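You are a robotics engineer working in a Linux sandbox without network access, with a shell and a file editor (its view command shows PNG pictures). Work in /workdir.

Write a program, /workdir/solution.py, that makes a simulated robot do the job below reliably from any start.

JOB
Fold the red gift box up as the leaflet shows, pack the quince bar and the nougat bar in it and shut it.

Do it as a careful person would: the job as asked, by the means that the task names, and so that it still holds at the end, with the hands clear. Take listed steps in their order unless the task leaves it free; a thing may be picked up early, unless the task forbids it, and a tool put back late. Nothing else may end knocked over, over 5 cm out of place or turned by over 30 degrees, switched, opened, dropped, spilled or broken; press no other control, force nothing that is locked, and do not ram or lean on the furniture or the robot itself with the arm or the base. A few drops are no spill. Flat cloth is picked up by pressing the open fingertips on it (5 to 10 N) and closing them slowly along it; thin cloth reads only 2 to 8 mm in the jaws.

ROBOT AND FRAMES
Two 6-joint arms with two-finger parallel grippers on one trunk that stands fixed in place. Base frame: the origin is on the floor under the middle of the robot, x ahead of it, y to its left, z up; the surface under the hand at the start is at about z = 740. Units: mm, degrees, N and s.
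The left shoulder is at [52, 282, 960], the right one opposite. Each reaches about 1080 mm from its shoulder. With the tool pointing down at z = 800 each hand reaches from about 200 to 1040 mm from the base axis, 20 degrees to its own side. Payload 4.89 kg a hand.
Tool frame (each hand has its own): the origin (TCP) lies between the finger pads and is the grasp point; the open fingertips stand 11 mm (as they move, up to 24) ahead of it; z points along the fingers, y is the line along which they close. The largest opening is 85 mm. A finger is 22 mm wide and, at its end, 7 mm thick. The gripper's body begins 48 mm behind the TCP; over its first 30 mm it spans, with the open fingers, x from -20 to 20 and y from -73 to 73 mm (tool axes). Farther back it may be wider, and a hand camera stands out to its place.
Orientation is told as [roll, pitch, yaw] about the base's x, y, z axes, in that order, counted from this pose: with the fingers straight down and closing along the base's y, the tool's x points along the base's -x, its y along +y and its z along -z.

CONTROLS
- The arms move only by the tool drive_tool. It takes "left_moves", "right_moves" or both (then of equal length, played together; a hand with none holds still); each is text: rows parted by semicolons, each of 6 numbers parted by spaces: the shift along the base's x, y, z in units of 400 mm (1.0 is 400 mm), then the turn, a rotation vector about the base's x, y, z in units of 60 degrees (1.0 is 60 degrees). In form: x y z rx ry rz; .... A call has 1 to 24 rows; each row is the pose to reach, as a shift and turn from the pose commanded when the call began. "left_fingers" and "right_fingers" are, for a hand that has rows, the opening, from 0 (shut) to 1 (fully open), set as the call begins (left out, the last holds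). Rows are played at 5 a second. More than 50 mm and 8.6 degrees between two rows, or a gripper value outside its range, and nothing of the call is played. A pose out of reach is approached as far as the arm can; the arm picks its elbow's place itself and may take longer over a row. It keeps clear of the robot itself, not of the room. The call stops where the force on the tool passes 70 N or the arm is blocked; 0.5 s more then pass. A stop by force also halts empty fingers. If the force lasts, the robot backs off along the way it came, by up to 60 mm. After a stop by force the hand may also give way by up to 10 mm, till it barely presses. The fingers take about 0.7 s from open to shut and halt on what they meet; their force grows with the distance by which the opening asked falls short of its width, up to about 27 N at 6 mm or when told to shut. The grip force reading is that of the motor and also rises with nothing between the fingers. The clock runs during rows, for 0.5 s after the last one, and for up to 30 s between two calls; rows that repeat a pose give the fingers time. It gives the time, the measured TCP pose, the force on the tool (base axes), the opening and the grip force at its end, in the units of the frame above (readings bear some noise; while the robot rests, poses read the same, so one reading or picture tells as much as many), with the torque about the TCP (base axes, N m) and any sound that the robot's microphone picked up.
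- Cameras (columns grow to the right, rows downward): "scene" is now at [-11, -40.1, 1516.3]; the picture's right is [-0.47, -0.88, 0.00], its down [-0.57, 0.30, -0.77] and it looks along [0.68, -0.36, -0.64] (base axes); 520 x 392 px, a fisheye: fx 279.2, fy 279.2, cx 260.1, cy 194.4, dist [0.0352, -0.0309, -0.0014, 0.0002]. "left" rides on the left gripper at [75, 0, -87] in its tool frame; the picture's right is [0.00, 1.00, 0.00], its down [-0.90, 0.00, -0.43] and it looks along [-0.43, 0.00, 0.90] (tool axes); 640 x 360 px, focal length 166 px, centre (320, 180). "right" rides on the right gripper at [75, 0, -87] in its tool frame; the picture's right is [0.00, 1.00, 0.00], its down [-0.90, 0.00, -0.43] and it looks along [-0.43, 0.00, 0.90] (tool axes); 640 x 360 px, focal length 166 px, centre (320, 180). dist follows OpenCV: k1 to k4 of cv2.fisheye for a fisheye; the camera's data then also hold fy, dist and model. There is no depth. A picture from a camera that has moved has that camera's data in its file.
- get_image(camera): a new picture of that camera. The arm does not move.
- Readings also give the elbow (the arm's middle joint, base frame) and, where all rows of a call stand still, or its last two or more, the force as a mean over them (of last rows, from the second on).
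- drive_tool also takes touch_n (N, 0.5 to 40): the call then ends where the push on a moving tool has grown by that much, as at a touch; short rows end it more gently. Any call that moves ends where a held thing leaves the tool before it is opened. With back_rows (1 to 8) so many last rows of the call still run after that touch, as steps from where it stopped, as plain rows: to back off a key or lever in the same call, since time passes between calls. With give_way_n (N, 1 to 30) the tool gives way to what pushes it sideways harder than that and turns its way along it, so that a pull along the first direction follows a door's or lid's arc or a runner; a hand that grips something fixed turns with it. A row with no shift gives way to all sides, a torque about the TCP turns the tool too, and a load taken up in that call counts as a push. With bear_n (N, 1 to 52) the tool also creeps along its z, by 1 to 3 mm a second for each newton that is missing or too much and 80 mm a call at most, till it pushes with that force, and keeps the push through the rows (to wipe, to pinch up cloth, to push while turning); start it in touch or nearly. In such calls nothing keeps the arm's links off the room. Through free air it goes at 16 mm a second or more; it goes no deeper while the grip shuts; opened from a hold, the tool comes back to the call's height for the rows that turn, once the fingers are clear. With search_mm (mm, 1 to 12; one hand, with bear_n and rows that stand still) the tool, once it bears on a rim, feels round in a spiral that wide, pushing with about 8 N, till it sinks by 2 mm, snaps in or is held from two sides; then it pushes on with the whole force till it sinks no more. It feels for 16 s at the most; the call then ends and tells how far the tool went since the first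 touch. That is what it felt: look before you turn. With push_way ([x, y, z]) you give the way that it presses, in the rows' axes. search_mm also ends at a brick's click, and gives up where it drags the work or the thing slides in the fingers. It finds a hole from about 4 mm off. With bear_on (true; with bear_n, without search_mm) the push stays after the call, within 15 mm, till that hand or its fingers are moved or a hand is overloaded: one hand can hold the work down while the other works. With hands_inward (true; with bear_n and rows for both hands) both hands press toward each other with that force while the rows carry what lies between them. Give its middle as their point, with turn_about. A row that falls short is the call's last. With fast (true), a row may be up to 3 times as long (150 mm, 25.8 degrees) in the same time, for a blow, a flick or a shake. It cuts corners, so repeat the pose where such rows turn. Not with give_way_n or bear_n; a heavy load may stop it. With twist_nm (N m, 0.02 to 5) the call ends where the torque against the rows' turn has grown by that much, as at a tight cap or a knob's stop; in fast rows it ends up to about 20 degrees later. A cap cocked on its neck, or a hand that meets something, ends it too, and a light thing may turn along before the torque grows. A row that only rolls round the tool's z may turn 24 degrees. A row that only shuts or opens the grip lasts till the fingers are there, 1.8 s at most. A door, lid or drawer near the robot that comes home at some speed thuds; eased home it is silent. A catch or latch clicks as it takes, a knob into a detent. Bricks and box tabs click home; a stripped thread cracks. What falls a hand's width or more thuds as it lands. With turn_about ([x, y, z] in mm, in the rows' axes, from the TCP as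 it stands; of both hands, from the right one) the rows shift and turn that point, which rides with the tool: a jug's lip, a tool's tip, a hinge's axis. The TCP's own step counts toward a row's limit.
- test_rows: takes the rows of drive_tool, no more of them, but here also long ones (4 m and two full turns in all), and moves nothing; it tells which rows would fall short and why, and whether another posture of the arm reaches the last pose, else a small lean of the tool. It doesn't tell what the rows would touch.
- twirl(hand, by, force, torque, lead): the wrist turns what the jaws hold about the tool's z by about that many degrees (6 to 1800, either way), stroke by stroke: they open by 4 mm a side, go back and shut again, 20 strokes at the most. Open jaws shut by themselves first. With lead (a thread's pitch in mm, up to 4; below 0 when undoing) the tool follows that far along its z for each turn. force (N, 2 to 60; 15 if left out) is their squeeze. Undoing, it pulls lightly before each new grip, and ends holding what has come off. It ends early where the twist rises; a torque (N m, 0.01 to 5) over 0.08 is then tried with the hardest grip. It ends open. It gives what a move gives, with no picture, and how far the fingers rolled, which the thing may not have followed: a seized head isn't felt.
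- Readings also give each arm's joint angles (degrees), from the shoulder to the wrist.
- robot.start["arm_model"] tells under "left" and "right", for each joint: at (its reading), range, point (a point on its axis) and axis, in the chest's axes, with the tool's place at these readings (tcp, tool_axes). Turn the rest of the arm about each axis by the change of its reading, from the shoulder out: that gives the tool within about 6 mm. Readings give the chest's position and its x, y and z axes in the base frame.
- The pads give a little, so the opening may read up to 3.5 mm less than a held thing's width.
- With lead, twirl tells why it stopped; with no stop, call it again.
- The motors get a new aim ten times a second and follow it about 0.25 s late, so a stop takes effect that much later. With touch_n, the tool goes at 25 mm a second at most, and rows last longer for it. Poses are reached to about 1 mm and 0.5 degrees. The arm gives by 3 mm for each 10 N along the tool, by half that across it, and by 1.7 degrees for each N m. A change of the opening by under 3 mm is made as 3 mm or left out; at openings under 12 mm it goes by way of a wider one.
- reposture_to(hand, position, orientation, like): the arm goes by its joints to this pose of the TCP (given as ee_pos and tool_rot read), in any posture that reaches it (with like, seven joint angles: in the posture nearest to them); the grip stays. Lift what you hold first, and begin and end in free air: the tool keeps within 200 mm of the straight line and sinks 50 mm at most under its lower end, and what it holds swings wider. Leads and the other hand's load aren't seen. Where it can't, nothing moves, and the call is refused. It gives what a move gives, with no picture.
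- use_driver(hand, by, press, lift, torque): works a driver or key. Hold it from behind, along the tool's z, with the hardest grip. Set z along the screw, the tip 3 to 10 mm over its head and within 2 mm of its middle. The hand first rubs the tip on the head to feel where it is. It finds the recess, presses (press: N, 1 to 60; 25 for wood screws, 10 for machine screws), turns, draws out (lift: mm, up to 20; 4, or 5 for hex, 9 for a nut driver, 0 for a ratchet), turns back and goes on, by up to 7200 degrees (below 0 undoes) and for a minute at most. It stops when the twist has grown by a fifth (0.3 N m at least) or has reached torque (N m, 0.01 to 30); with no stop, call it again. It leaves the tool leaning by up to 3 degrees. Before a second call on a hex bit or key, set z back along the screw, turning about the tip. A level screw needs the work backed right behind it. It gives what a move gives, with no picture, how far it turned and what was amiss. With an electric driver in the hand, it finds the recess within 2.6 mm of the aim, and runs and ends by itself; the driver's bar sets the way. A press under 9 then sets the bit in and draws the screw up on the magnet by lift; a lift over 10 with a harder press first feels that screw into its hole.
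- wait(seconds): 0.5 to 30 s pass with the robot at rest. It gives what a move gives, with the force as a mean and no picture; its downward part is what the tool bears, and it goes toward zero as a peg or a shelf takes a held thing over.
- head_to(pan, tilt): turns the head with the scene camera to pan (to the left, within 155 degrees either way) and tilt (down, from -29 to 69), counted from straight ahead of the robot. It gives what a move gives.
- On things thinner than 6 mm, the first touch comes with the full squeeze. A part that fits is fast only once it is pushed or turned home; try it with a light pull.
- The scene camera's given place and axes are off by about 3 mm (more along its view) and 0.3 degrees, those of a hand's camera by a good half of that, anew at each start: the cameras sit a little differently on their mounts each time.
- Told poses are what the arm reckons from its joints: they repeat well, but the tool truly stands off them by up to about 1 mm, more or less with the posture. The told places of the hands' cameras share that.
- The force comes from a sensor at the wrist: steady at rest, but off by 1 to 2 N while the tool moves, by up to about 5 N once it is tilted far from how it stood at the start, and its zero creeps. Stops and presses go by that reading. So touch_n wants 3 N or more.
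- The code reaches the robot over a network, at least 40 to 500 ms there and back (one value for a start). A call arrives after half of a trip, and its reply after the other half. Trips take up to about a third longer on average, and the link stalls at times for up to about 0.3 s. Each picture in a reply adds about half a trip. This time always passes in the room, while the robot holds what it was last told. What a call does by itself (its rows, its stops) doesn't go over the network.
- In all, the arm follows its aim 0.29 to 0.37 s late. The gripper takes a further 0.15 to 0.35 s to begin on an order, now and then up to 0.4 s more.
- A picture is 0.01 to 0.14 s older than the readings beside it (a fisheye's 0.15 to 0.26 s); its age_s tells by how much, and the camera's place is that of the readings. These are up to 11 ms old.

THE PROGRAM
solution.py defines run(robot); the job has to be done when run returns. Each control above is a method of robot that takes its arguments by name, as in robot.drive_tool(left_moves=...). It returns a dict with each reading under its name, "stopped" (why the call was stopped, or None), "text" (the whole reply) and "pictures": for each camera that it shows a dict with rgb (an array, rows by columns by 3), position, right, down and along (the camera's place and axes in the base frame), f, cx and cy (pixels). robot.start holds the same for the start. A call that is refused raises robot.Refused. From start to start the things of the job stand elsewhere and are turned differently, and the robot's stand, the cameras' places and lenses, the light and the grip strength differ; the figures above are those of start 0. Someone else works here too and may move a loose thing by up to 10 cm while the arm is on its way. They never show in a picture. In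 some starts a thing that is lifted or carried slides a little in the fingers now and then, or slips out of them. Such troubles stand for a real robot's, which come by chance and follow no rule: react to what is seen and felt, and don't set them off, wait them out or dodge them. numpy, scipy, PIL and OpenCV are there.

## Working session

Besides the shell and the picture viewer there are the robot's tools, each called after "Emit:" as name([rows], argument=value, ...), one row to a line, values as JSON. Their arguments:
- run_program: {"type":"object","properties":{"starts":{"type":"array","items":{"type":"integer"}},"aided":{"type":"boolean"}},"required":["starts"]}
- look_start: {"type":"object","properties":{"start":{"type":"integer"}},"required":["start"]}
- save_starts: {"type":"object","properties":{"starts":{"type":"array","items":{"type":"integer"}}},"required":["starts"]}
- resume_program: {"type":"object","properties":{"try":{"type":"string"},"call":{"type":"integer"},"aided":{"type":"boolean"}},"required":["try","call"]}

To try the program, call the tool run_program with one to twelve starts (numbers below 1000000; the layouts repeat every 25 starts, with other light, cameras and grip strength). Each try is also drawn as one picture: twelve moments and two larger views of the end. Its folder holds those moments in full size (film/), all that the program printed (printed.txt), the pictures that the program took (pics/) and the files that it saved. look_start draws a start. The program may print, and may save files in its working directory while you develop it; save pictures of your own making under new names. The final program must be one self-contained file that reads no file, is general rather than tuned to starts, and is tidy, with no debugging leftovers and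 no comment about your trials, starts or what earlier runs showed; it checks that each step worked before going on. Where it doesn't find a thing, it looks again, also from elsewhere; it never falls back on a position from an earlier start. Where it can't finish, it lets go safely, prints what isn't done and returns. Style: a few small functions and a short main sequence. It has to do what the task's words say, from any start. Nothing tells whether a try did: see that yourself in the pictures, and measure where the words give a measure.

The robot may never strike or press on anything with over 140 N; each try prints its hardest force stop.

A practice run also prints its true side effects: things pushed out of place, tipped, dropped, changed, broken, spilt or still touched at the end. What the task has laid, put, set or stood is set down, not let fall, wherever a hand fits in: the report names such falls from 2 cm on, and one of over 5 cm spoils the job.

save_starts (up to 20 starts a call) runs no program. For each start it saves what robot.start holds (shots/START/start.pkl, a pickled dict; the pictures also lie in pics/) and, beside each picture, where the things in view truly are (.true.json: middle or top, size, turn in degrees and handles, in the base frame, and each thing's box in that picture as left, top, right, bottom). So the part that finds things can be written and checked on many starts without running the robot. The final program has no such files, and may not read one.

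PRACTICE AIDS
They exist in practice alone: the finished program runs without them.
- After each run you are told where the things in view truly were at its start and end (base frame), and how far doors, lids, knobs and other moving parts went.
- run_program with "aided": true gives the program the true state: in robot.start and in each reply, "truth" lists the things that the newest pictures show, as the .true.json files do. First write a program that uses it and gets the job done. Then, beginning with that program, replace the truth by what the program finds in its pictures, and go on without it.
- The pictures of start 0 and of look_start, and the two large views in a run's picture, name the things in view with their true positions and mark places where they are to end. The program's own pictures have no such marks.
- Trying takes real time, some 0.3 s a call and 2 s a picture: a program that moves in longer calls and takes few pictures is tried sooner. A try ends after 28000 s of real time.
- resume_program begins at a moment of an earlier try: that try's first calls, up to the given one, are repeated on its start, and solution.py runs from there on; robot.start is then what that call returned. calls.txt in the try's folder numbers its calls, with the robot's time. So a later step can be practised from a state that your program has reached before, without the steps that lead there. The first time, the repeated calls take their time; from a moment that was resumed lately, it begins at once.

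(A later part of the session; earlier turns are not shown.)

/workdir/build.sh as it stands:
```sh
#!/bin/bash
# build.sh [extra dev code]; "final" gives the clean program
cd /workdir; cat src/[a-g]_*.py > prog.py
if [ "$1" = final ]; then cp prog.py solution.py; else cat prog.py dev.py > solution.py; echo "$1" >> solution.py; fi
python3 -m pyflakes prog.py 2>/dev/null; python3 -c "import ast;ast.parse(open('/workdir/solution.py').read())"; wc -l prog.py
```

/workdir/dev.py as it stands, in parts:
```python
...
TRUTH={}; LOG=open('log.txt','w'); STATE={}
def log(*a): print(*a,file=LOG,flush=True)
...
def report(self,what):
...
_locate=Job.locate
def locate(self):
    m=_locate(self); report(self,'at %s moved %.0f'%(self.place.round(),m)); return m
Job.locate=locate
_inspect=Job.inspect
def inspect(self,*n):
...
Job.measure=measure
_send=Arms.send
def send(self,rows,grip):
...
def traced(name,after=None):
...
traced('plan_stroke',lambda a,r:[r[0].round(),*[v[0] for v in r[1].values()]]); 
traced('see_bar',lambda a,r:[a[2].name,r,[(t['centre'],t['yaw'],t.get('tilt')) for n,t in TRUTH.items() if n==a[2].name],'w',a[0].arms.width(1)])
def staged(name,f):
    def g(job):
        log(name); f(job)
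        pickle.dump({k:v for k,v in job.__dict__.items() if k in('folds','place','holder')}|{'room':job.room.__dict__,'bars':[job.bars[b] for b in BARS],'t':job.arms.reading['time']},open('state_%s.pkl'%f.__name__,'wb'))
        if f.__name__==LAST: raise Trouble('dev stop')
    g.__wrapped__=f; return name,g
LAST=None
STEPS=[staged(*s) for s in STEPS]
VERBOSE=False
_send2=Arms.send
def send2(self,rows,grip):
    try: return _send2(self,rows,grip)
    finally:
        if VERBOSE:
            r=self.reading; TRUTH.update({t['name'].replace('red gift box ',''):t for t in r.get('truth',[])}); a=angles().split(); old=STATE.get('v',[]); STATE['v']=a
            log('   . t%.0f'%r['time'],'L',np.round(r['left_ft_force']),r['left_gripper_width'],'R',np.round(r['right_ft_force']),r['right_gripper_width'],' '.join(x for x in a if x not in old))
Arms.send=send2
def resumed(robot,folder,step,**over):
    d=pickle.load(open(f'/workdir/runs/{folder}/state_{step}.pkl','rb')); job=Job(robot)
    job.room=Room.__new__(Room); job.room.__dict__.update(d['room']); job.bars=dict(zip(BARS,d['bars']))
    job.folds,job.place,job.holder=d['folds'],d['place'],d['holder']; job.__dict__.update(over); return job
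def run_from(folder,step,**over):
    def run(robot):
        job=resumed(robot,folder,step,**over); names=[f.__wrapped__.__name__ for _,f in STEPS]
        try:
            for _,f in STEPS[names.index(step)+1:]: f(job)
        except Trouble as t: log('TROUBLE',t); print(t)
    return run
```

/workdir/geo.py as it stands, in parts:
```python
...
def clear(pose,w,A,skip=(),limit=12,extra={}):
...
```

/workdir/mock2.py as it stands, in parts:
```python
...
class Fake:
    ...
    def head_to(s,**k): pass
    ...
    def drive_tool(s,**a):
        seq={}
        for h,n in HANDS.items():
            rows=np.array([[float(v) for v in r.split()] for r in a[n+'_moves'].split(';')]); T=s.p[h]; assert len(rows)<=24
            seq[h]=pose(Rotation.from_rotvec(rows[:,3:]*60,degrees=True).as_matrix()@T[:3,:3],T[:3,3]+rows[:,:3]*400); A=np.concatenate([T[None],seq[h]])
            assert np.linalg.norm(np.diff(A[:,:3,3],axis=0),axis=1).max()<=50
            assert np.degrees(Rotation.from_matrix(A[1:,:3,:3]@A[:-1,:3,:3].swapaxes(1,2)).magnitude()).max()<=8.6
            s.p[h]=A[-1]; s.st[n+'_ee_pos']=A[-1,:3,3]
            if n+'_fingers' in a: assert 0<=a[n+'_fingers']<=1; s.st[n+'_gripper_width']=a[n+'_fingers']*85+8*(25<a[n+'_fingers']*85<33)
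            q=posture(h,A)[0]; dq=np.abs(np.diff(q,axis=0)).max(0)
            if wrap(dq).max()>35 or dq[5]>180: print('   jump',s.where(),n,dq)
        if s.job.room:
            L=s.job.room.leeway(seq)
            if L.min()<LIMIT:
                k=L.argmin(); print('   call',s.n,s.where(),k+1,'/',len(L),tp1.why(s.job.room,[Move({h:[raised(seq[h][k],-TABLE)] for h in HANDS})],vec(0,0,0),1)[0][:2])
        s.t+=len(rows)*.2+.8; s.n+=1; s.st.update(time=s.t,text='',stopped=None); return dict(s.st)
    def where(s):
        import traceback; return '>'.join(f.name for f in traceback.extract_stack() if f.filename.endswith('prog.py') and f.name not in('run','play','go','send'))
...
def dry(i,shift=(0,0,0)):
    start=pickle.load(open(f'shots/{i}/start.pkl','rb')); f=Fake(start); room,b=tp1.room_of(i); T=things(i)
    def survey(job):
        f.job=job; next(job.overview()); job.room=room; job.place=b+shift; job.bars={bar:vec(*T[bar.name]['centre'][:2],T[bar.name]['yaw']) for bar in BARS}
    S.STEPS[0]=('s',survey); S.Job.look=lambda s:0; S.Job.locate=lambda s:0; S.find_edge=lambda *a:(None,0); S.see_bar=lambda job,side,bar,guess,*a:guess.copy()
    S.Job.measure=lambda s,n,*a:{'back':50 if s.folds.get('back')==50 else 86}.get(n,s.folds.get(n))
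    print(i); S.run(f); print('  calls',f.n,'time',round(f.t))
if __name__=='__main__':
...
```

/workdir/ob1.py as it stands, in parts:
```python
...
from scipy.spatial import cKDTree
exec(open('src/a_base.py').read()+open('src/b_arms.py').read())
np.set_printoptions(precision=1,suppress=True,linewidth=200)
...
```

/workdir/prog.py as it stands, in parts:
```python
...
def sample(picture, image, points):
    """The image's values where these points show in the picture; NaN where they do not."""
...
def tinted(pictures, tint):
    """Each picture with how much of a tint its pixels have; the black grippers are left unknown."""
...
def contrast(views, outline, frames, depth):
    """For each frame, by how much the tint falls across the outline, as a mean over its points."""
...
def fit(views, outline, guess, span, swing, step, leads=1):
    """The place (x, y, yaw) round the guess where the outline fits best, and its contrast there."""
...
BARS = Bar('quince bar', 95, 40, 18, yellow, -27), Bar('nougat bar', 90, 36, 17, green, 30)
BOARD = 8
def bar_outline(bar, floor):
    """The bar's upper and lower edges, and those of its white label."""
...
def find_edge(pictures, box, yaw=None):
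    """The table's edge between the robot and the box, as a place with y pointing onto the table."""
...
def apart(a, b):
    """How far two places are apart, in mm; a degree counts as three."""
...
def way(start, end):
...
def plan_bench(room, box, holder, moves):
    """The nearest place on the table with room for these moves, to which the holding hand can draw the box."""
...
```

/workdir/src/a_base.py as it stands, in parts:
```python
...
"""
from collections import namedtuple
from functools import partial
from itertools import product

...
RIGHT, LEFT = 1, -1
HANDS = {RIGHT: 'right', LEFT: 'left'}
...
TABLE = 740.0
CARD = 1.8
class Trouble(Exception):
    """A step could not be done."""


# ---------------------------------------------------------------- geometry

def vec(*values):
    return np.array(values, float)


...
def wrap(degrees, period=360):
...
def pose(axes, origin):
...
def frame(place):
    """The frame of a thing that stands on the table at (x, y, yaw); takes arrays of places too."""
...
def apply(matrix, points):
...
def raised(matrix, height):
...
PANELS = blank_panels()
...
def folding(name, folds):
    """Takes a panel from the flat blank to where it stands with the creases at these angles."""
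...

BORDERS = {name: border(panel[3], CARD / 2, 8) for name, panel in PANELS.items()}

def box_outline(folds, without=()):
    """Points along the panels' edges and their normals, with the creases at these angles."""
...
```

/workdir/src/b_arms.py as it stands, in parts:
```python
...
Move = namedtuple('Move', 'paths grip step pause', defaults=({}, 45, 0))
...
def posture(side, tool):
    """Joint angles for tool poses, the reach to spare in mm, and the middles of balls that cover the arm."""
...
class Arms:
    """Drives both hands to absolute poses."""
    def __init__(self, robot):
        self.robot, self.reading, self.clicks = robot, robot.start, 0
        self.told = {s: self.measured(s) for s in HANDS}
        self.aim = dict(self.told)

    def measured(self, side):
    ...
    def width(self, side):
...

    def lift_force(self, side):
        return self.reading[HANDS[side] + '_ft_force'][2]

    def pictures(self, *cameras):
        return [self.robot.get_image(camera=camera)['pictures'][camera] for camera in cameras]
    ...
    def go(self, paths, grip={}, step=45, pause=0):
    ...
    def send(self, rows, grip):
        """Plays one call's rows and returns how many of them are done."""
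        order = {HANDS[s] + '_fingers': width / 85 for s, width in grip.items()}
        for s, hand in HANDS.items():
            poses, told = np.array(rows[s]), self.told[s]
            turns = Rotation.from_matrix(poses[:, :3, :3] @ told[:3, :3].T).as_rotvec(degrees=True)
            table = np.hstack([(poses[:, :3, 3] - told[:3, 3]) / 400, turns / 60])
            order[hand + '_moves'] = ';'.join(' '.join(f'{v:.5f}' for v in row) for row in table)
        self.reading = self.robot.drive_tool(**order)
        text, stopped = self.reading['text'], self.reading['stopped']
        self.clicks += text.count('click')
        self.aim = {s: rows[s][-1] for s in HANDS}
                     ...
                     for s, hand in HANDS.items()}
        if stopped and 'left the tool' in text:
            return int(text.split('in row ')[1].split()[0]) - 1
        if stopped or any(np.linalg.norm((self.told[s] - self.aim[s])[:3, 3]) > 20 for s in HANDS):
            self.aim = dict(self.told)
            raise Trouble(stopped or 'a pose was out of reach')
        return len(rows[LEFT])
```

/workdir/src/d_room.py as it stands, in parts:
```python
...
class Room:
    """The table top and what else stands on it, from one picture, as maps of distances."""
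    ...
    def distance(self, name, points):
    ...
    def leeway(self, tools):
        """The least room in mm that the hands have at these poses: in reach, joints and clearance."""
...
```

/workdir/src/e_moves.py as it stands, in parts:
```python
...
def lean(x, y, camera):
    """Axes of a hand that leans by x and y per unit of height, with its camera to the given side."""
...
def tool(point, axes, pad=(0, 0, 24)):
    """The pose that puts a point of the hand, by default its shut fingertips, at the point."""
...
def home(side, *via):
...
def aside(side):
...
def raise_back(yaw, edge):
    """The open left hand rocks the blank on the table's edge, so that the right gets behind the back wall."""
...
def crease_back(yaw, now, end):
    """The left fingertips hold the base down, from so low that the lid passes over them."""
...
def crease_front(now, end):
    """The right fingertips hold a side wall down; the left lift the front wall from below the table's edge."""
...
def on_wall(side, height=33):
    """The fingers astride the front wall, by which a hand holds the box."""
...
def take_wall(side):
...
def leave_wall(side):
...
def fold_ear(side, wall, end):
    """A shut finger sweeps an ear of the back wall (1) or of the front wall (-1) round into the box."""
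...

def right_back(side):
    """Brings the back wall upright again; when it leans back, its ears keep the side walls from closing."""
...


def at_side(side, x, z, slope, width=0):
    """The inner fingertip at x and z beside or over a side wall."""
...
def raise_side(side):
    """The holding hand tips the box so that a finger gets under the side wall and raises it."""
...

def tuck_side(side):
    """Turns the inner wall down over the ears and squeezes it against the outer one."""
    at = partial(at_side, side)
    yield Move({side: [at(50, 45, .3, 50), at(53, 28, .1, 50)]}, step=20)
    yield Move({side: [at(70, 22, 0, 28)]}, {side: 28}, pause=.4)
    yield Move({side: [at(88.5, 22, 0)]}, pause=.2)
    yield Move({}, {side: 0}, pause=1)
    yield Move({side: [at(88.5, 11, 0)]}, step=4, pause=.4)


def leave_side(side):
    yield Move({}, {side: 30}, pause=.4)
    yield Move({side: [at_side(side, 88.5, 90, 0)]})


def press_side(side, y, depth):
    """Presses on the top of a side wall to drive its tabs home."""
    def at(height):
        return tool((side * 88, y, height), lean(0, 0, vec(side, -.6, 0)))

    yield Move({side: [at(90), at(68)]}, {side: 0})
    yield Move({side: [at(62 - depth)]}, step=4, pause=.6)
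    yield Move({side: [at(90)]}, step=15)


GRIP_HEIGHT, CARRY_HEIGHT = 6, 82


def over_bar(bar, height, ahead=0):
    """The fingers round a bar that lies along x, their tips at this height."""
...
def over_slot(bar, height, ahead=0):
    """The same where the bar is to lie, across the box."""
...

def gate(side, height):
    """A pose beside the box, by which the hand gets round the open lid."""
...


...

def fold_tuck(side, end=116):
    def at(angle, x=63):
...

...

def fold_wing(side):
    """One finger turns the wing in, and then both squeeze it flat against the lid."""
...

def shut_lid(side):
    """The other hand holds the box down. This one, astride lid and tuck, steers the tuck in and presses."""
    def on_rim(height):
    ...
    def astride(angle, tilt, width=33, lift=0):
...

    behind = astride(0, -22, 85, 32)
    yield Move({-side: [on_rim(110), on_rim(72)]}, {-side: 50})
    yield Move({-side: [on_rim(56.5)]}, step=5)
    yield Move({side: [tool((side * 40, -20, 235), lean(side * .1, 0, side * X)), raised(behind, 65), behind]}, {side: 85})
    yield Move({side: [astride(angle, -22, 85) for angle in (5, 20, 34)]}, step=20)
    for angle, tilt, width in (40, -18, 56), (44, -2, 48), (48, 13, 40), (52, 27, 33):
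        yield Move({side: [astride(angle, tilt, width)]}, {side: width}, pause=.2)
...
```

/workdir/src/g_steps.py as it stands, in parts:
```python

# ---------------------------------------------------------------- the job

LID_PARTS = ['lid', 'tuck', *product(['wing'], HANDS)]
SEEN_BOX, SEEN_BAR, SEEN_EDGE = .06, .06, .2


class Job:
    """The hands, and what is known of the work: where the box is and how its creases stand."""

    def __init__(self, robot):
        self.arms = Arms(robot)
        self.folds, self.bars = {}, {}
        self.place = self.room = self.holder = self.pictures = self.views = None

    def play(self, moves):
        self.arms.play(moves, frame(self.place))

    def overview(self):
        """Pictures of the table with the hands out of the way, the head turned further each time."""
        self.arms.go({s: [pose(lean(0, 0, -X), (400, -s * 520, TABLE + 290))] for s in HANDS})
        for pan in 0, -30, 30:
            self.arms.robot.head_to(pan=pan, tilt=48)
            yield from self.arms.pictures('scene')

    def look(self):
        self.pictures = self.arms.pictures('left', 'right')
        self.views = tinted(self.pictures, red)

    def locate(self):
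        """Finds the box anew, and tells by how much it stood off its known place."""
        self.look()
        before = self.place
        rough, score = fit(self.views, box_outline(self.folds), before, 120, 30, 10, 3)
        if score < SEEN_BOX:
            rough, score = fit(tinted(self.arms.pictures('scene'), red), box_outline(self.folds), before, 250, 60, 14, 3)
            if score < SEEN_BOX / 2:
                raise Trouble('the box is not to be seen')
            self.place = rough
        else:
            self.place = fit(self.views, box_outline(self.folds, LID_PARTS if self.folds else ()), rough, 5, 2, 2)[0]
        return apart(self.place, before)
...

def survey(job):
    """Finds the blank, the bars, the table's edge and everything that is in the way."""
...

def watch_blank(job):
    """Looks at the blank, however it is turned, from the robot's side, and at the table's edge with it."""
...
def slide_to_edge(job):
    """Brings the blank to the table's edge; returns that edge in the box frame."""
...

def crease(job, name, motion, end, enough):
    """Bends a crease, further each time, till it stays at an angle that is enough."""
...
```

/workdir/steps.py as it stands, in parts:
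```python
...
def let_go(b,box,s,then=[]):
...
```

```bash
cd /workdir && cp -r src src_w5 && python3 - <<'EOF'
import re
p='src/e_moves.py'; s=open(p).read()
a=s.index('def tuck_side'); b=s.index('GRIP_HEIGHT, CARRY_HEIGHT')
s=s[:a]+'''def tuck_side(side):
    """Turns the inner wall down over the ears."""
    yield Move({side: [at_side(side, 50, 45, .3, 50), at_side(side, 53, 28, .1, 50)]}, step=20)
    yield Move({side: [at_side(side, 70, 22, 0, 28)]}, {side: 28}, pause=.4)


def squeeze_side(side):
    """Squeezes the inner wall against the outer one and draws it down, its tabs into their slots."""
    yield Move({side: [at_side(side, 88.5, 22, 0)]}, {side: 28}, pause=.2)
    yield Move({}, {side: 0}, pause=1)
    yield Move({side: [at_side(side, 88.5, 11, 0)]}, step=4, pause=.4)


def above_side(side):
    yield Move({}, {side: 28}, pause=.4)
    yield Move({side: [at_side(side, 88.5, 90, 0)]})


def press_side(side, depth):
    """Presses on the top of a side wall to drive its tabs home."""
    yield Move({}, {side: 0}, pause=.4)
    yield Move({side: [at_side(side, 88, 68, 0)]})
    yield Move({side: [at_side(side, 88, 62 - depth, 0)]}, step=4, pause=.6)
    yield Move({side: [at_side(side, 88, 90, 0)]}, step=15)


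'''+s[b:]
s=s.replace('''def right_back(side):''','''def view_ears(side):
    return Move({side: [tool((side * 200, 70, 110), lean(side, -.1, -Y))]}, pause=.2)


def right_back(side):''')
s=s.replace('''def shut_lid(side):
    """The other hand holds the box down. This one, astride lid and tuck, steers the tuck in and presses."""''','''def shut_lid(side, now=0):
    """The other hand holds the box down. This one, astride lid and tuck, steers the tuck in and presses."""''')
s=s.replace('''    behind = astride(0, -22, 85, 32)
''','''    behind = astride(min(now, 52), -22, 85, 32)
''')
s=s.replace('''    yield Move({side: [astride(angle, -22, 85) for angle in (5, 20, 34)]}, step=20)
''','''    yield Move({side: [astride(angle, -22, 85) for angle in np.linspace(min(now, 45) + 5, 34, 3)]}, step=20)
''')
open(p,'w').write(s)

p='src/b_arms.py'; s=open(p).read()
s=s.replace('''    def lift_force(self, side):
        return self.reading[HANDS[side] + '_ft_force'][2]

''','')
s=s.replace('''        self.robot, self.reading, self.clicks = robot, robot.start, 0
        self.told = {s: self.measured(s) for s in HANDS}
        self.aim = dict(self.told)
''','''        self.robot, self.reading, self.clicks = robot, robot.start, 0
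        self.told = {s: self.measured(s) for s in HANDS}
        self.aim, self.let_go = dict(self.told), dict(self.told)
''')
s=s.replace('''        if stopped and 'left the tool' in text:
''','''        if stopped and 'left the tool' in text:
            self.let_go = self.told
''')
open(p,'w').write(s)

p='src/a_base.py'; s=open(p).read()
s=s.replace('''    """A step could not be done."""

''','''    """A step could not be done."""


def check(condition, trouble):
    if not condition:
        raise Trouble(trouble)

''')
s=s.replace('''BORDERS = {''','''def moving_with(creases):
    """The panels that hang on these creases."""
    panels = list(creases)
    for name, (parent, *_) in PANELS.items():
        if parent in panels:
            panels.append(name)
    return panels


BORDERS = {''')
open(p,'w').write(s)

p='src/g_steps.py'; s=open(p).read()
a=s.index('def survey'); b=s.index('def crease(job')
mid=s[a:b]
head='''
# ---------------------------------------------------------------- the job

SEEN, SEEN_NEAR, SEEN_EDGE = .06, .15, .2
ANYWHERE = vec(680, 0, 0)


class Job:
    """The hands, and what is known of the work: where the box is and how its creases stand."""

    def __init__(self, robot):
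        self.arms = Arms(robot)
        self.folds, self.bars = {}, {}
        self.place = self.room = self.holder = self.pictures = self.views = None

    def play(self, moves):
        self.arms.play(moves, frame(self.place))

    def overview(self):
        """Pictures of the table with the hands out of the way, the head turned further each time."""
        self.arms.go({s: [pose(lean(0, 0, -X), (400, -s * 520, TABLE + 290))] for s in HANDS})
        for pan in 0, -30, 30:
            self.arms.robot.head_to(pan=pan, tilt=48)
            yield from self.arms.pictures('scene')

    def watch(self):
        free = [s for s in HANDS if s != self.holder]
        self.play([Move({s: [watch(s)] for s in free}, {s: 85 for s in free}, pause=.2)])

    def look(self):
        self.pictures = self.arms.pictures('left', 'right')
        self.views = tinted(self.pictures, red)

    def locate(self, *unsure):
        """Finds the box anew, and tells by how much it stood off its known place."""
        self.look()
        before, outline = self.place, box_outline(self.folds)
        rough, score = fit(self.views, outline, before, 120, 30, 10, 3)
        if score > SEEN:
            firm = box_outline(self.folds, moving_with([*unsure, 'lid'] if self.folds else []))
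            self.place = fit(self.views, firm, rough, 5, 2, 2)[0]
        else:
            rough, score = fit(tinted(self.arms.pictures('scene'), red), outline, before, 250, 60, 14, 3)
            check(score > SEEN / 2, 'the box is not to be seen')
            self.place = rough
        return apart(self.place, before)

    def find(self, *unsure):
        """Looks from the waiting places until the box stays where it is known to be."""
        for _ in range(4):
            self.watch()
            if self.locate(*unsure) < 25:
                return
        raise Trouble('the box keeps moving')

    def judge(self, options):
        """Takes over those of these crease angles that fit the last look best."""
        box = frame(self.place)
        self.folds.update(max(options, key=lambda folds: contrast(self.views, box_outline({**self.folds, **folds}), box, 4)))

    def measure(self, name, most=130):
        """Looks at the box, and tells the angle at which a crease stands."""
        if self.holder:
            self.watch()
            self.look()
        else:
            self.find(name)
        self.judge({name: angle} for angle in range(-10, most + 1, 2))
        return self.folds[name]

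    def flat_share(self, view, flap):
        """How much card shows where a flap would be if it were not folded."""
        edge = BORDERS[flap][0]
        spots = apply(frame(self.place) @ folding(flap, {**self.folds, flap: 0}), .4 * edge + .6 * edge.mean(0))
        return np.mean(sample(*view, spots) > .4)

    def check_folded(self, side, *flaps):
        view, = tinted(self.arms.pictures(HANDS[side]), red)
        check(max(self.flat_share(view, flap) for flap in flaps) < .8, 'a flap still stands out')

    def hold(self, side, moves):
        """Takes the box by its front wall and draws it to where there is room for the moves."""
        if self.holder != side:
            self.release()
            self.find()
            self.holder = side
            self.play(take_wall(side))
        moves = [*take_wall(side), *moves, *leave_wall(side), *take_wall(-side)]
        bench = plan_bench(self.room, self.place, side, moves)
        if apart(bench, self.place) > 0:
            frames = frame(way(self.place, bench)[1:])
            self.arms.go({side: list(frames @ on_wall(side)), -side: list(frames @ watch(-side))}, step=20)
            self.place = bench
            self.watch()
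            check(self.locate() < 20, 'the box did not follow the hand')
            self.place = bench

    def release(self):
        if self.holder:
            holder, self.holder = self.holder, None
            self.play(leave_wall(holder))

    def back_off(self):
        """Opens the hands and draws them out of whatever they are in."""
        self.holder = None
        out = {s: self.arms.aim[s] @ pose(np.eye(3), -70 * Z) for s in HANDS}
        up = {s: raised(out[s], max(0, TABLE + 200 - out[s][2, 3])) for s in HANDS}
        opening = Move({}, {s: np.clip(self.arms.width(s) + 6, 45, 85) for s in HANDS}, pause=.6)
        for move in opening, Move({s: [out[s], up[s]] for s in HANDS}, step=20):
            with suppress(Trouble, self.arms.robot.Refused):
                self.arms.play([move])


def search_bar(picture, bar):
    return fit(tinted([picture], bar.tint), bar_outline(bar, BOARD), ANYWHERE, 420, 90, 8, 8)


def survey(job):
    """Finds the blank, the bars, the table's edge and everything that is in the way."""
    for picture in job.overview():
        job.place, score = fit(tinted([picture], red), box_outline({}), ANYWHERE, 350, 180, 18, 3)
        edge, edge_score = find_edge([picture], job.place)
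        places, scores = zip(*(search_bar(picture, bar) for bar in BARS))
        if min(score, *scores) > SEEN and edge_score > SEEN_EDGE:
            job.bars, job.room = dict(zip(BARS, places)), Room(picture, job.place, edge, places)
            return
    raise Trouble('the blank, the bars or the edge of the table are not to be seen')


'''
mid=mid[mid.index('def watch_blank'):]
tail='''def start_back_wall(job):
    if job.folds and job.measure('back') > 35:
        return
    job.folds.clear()
    edge = slide_to_edge(job)
    job.folds['back'] = 50
    job.play(raise_back(job.place[2], edge))
    check(job.measure('back') > 35, 'the back wall does not come up')


def crease_wall(job, name, ends, enough):
    """Bends a wall over, further each time, till it stays at an angle that is enough."""
    for end in ends:
        now = job.measure(name) if name in job.folds else 0
        if now >= enough:
            return
        job.folds[name] = 88
        job.play(crease_back(job.place[2], now, end) if name == 'back' else crease_front(now, end))
    check(job.measure(name) >= enough - 8, f'the {name} wall does not stay up')


def fold_ears(job, side):
    ears = ('back ear', side), ('front ear', side)
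    moves = [*fold_ear(side, 1, 152), *fold_ear(side, -1, 145), view_ears(side)]
    job.hold(-side, moves)
    job.folds.update(dict.fromkeys([*ears, 'front'], 90))
    job.play(moves)
    job.check_folded(side, *ears)
    job.measure('back')


def fold_side(job, side):
    """Folds a side wall over the ears; it is locked once both of its tabs have clicked."""
    outer, inner = ('outer', side), ('inner', side)
    job.hold(-side, [*right_back(side), *raise_side(side), *tuck_side(side), *squeeze_side(side)])
    for _ in range(3):
        if job.measure('back') >= 87:
            break
        job.play(right_back(side))
    if inner in job.folds:
        job.judge({outer: a, inner: b} for a, b in product(range(0, 91, 6), range(0, 181, 15)))
    bent = job.folds.get(inner, 0)
    job.folds.update({outer: 90, inner: 180})
    job.play(above_side(side) if bent > 150 else [*(catch_side if bent > 45 else raise_side)(side), *tuck_side(side)])
    job.play(squeeze_side(side))
    gripped = job.arms.width(side)
    job.play(above_side(side))
    for depth in 10, 14, 18:
        if job.arms.clicks < 2 and gripped > 3:
            job.play(press_side(side, depth))
    check(job.arms.clicks >= 2, 'the tabs of a side wall did not click home')
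    job.arms.clicks = 0


def see_bar(job, bar, guess, floor, span):
    views = tinted(job.arms.pictures('right'), bar.tint)
    place, score = fit(views, bar_outline(bar, floor), guess, span, min(span, 90), 3 if span < 30 else 7, 8)
    return place if score > SEEN_NEAR else None


def see_in_slot(job, bar, floor):
    """How far the bar lies from its place in the box, along and across; None if it is not there."""
    slot = (frame(job.place) @ (bar.slot, 1, 0, 1))[:3] * (1, 1, 0) + (job.place[2] + 90) * Z
    seen = see_bar(job, bar, slot, floor, 24)
    return seen if seen is None else (seen - slot) @ frame(slot)[:3, :3]


def hover(job, bar):
    """Brings the right hand over the bar, and returns the height of what the bar lies on."""
    for _ in range(5):
        place = job.bars[bar]
        floor = BOARD if job.room.distance('low', place[None])[0] < 0 else 0
        options = place + np.outer((0, 180), Z)
        hovers = frame(options) @ over_bar(bar, 100)
        rolls = posture(RIGHT, hovers)[0][:, 5] - posture(RIGHT, job.arms.aim[RIGHT])[0][5]
        best = np.argmax(np.minimum(job.room.leeway({RIGHT: hovers}), 20) - .05 * np.abs(rolls))
        job.arms.go({RIGHT: [hovers[best]]}, {RIGHT: 85}, pause=.2)
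        seen = see_bar(job, bar, options[best], floor, 140)
        if seen is None:
            job.bars[bar] = max((search_bar(picture, bar) for picture in job.overview()), key=lambda found: found[1])[0]
            raise Trouble(f'the {bar.name} is not where it was')
        seen[2] = options[best][2] + wrap(seen[2] - options[best][2], 180)
        job.bars[bar] = seen
        if apart(seen, options[best]) < 12:
            return floor
    raise Trouble(f'the {bar.name} keeps moving')


def carry(job, bar, floor):
    """Takes the bar to the box and sets it down; it is looked for next where it left the hand."""
    def check_grip():
        if job.arms.width(RIGHT) < bar.width - 5.5:
            job.bars[bar] = vec(*job.arms.let_go[RIGHT][:2, 3], job.bars[bar][2])
            raise Trouble(f'the {bar.name} is not in the hand')

    job.arms.let_go = job.arms.aim
    job.arms.play(take_bar(bar, floor), frame(job.bars[bar]))
    check_grip()
    job.play(bring_bar(bar))
    check_grip()
    off = see_in_slot(job, bar, CARRY_HEIGHT - GRIP_HEIGHT)
    job.play(put_bar(bar, off[0] if off is not None and abs(off[0]) > 3 else 0))


def place_for_packing(job):
    job.hold(LEFT, [*leave_wall(LEFT), aside(LEFT), *(move for bar in BARS for move in put_bar(bar)), home(RIGHT)])
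    job.release()


def pack(job, bar):
    job.find()
    job.play([aside(LEFT), Move({RIGHT: [gate(130)]})])
    floor = hover(job, bar)
    try:
        carry(job, bar, floor)
    except Trouble:
        if bar.width - 5.5 < job.arms.width(RIGHT) < bar.width + 3:
            job.arms.go({RIGHT: [raised(job.arms.aim[RIGHT], 50), frame(job.place) @ gate(130)]})
            job.arms.play(set_bar_down(bar, floor), frame(job.bars[bar]))
        raise
    check(see_in_slot(job, bar, CARD) is not None, f'the {bar.name} is not in the box')


def fold_tuck_flap(job):
    job.hold(RIGHT, [*fold_tuck(LEFT), *fold_wing(LEFT)])
    job.folds['tuck'] = 60
    job.play([*fold_tuck(LEFT), home(LEFT)])
    job.check_folded(LEFT, 'tuck')


def fold_lid_wing(job, side):
    job.hold(-side, [*fold_wing(side), *leave_wall(-side), *(shut_lid(LEFT) if side == RIGHT else ())])
    job.folds['wing', side] = 92
    job.play(fold_wing(side))
    job.check_folded(side, ('wing', side))


def close_lid(job):
    job.release()
    now = job.measure('lid', 94)
    job.folds.update({'lid': 90, 'tuck': 90})
    if now < 82:
        job.play(shut_lid(LEFT, max(now, 0)))
        check(job.measure('lid', 94) >= 82, 'the lid does not stay shut')


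STEPS = [('find the things', survey),
         ('raise the back wall', start_back_wall),
         ('crease the back wall', crease_wall, 'back', (152, 160), 86),
         ('crease the front wall', crease_wall, 'front', (143, 152), 78),
         *((f'fold the {HANDS[side]} ears in', fold_ears, side) for side in (RIGHT, LEFT)),
         *((f'lock the {HANDS[side]} side wall', fold_side, side) for side in (LEFT, RIGHT)),
         ('place the box for packing', place_for_packing),
         *((f'pack the {bar.name}', pack, bar) for bar in BARS),
         ('fold the tuck flap', fold_tuck_flap),
         *((f'fold the {HANDS[side]} wing', fold_lid_wing, side) for side in (LEFT, RIGHT)),
         ('shut the lid', close_lid)]


def carry_out(job, name, step, *arguments):
    """Does a step, afresh after any trouble; tells whether it got done."""
    for _ in range(5):
        try:
            step(job, *arguments)
            return True
        except (Trouble, job.arms.robot.Refused) as trouble:
            print(f'Trying to {name}: {trouble}.')
            job.back_off()
    return False


def run(robot):
    job = Job(robot)
    for index, step in enumerate(STEPS):
        if not carry_out(job, *step):
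            print('Not done:', ', '.join(name for name, *_ in STEPS[index:]))
            return
    print('The box is folded, packed and shut.')
'''
open(p,'w').write(head+mid+tail)

p='src/a_base.py'; s=open(p).read()
s=s.replace('from collections import namedtuple\n','from collections import namedtuple\nfrom contextlib import suppress\n')
open(p,'w').write(s)

p='src/e_moves.py'; s=open(p).read()
a=s.index('def gate('); b=s.index('def fold_tuck')
s=s[:a]+'''def gate(height):
    """A pose beside the box, by which the right hand gets round the open lid."""
    return tool((220, -60, height), lean(0, -.2, -Y))


def take_bar(bar, floor):
    yield Move({RIGHT: [over_bar(bar, 40)]}, {RIGHT: bar.width + 24})
    yield Move({RIGHT: [over_bar(bar, floor + GRIP_HEIGHT)]}, step=8, pause=.2)
    yield Move({}, {RIGHT: bar.width - 8}, pause=.6)
    yield Move({RIGHT: [over_bar(bar, CARRY_HEIGHT)]}, step=15)


def set_bar_down(bar, floor):
    yield Move({RIGHT: [over_bar(bar, CARRY_HEIGHT), over_bar(bar, 30)]}, step=20)
    yield Move({RIGHT: [over_bar(bar, floor + GRIP_HEIGHT)]}, step=6, pause=.2)


def bring_bar(bar):
    yield Move({RIGHT: [gate(CARRY_HEIGHT), over_slot(bar, CARRY_HEIGHT, -15), over_slot(bar, CARRY_HEIGHT)]}, step=35)


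def put_bar(bar, slid=0):
    yield Move({RIGHT: [over_slot(bar, CARRY_HEIGHT, -slid), over_slot(bar, 24, -slid)]}, step=20)
    yield Move({RIGHT: [over_slot(bar, CARD + GRIP_HEIGHT, -slid)]}, step=6, pause=.2)
    yield Move({}, {RIGHT: bar.width + 6}, pause=.4)
    yield Move({RIGHT: [over_slot(bar, 60, -slid), over_slot(bar, 110, -20)]}, step=30)


'''+s[b:]
open(p,'w').write(s)
EOF
python3 - <<'EOF'
s=open('/workdir/dev.py').read()
s=s.replace('''def locate(self):
    m=_locate(self); report''','''def locate(self,*u):
    m=_locate(self,*u); report''')
a=s.index('_inspect=Job.inspect'); b=s.index('_send=Arms.send')
s=s[:a]+'''_judge=Job.judge
def judge(self,o):
    o=list(o); _judge(self,o); log('    measure',*[(k,self.folds[k]) for k in o[0]])
    if self.holder: report(self,'held')
Job.judge=judge
_fs=Job.flat_share
def flat_share(self,view,flap):
    v=_fs(self,view,flap); log('    measure share',flap,round(v,2)); return v
Job.flat_share=flat_share
'''+s[b:]
s=s.replace("traced('see_bar',lambda a,r:[a[2].name,r,[(t['centre'],t['yaw'],t.get('tilt')) for n,t in TRUTH.items() if n==a[2].name]","traced('see_bar',lambda a,r:[a[1].name,r,[(t['centre'],t['yaw'],t.get('tilt')) for n,t in TRUTH.items() if n==a[1].name]")
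a=s.index('def staged'); b=s.index('VERBOSE=False')
s=s[:a]+'''LAST=None
_co=carry_out
def carry_out(job,name,step,*a):
    idx=[x[0] for x in STEPS].index(name)
    def logged(job,*a):
        log('#%d'%idx,name,'call',NCALL[0])
        try: step(job,*a)
        except Exception as t: log('TROUBLE',repr(t),'call',NCALL[0]); raise
    ok=_co(job,name,logged,*a)
    if job.room: pickle.dump({k:v for k,v in job.__dict__.items() if k in('folds','place','holder')}|{'room':job.room.__dict__,'bars':[job.bars[b] for b in BARS],'t':job.arms.reading['time']},open('state_%d.pkl'%idx,'wb'))
    return ok and idx!=LAST
NCALL=[0]
class Counting:
    def __init__(s,r): s.r=r; s.start=r.start; s.Refused=r.Refused
    def __getattr__(s,n):
        def f(**k): NCALL[0]+=1; return getattr(s.r,n)(**k)
        return f
_run=run
def run(robot): _run(Counting(robot))
'''+s[b:]
a=s.index('def run_from')
s=s[:a]+'''def run_from(folder,step,**over):
    def run(robot):
        job=resumed(Counting(robot),folder,step,**over)
        for st in STEPS[step+1:]:
            if not carry_out(job,*st): break
    return run
'''
open('/workdir/dev.py','w').write(s)
s=open('/workdir/mock2.py').read()
s=s.replace("S.Job.locate=lambda s:0","S.Job.locate=lambda s,*u:0").replace("lambda job,side,bar,guess,*a","lambda job,bar,guess,*a")
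a=s.index("    S.Job.measure="); b=s.index("    print(i); S.run")
s=s[:a]+'''    def judge(s,o):
        o=list(o)[0]; n=list(o)[0]; s.folds[n]={'back':50 if s.folds.get('back')==50 else 86,'lid':s.folds.get('lid',0)}.get(n,s.folds.get(n))
    S.Job.judge=judge; S.Job.flat_share=lambda *a:0; S.tinted=lambda p,t:[0]
'''+s[b:]
s=s.replace("text='',stopped=None)","text='click' if 'press_side' in s.moving() else '',stopped=None)").replace("    def where(s):","    def moving(s):\n        f=sys._getframe()\n        while f:\n            if f.f_code.co_name=='play' and 'moves' in f.f_locals: return str(f.f_locals['moves'])\n            f=f.f_back\n        return ''\n    def where(s):")
s=s.replace("*85+8*(25<a[n+'_fingers']*85<33)","*85+8*(27<a[n+'_fingers']*85<33)+6*(a[n+'_fingers']==0)")
open('/workdir/mock2.py','w').write(s)
EOF
./build.sh; (time python3 mock2.py 0 5) 2>&1 | tail -30; nproc
```

```text
1204 prog.py
0
   call 155 carry_out>pack>carry 4 / 5 (-16, 'rgap0')
   call 156 carry_out>pack>carry 1 / 4 (-16, 'rgap0')
   call 157 carry_out>pack>carry 1 / 5 (-2, 'rgap0')
   call 168 carry_out>pack>carry 4 / 5 (-15, 'rgap0')
   call 169 carry_out>pack>carry 1 / 4 (-15, 'rgap0')
   call 170 carry_out>pack>carry 1 / 5 (-2, 'rgap0')
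The box is folded, packed and shut.
  calls 221 time 529
5
   call 20 carry_out>start_back_wall 8 / 8 (1, 'rreach0')
   call 21 carry_out>start_back_wall 10 / 10 (1, 'rreach0')
   call 33 carry_out>crease_wall 18 / 19 (-2, 'rgap2')
   call 34 carry_out>crease_wall 4 / 20 (-6, 'rjoint2')
   call 155 carry_out>pack>carry 4 / 5 (-16, 'rgap0')
   call 156 carry_out>pack>carry 1 / 4 (-16, 'rgap0')
   call 157 carry_out>pack>carry 1 / 5 (-2, 'rgap0')
   call 168 carry_out>pack>carry 4 / 5 (-15, 'rgap0')
   call 169 carry_out>pack>carry 1 / 4 (-15, 'rgap0')
   call 170 carry_out>pack>carry 1 / 5 (-2, 'rgap0')
The box is folded, packed and shut.
  calls 223 time 531

real	0m32.308s
user	0m31.423s
sys	0m0.942s
2
```

```bash
cd /workdir
./build.sh
```

```text
1204 prog.py
```

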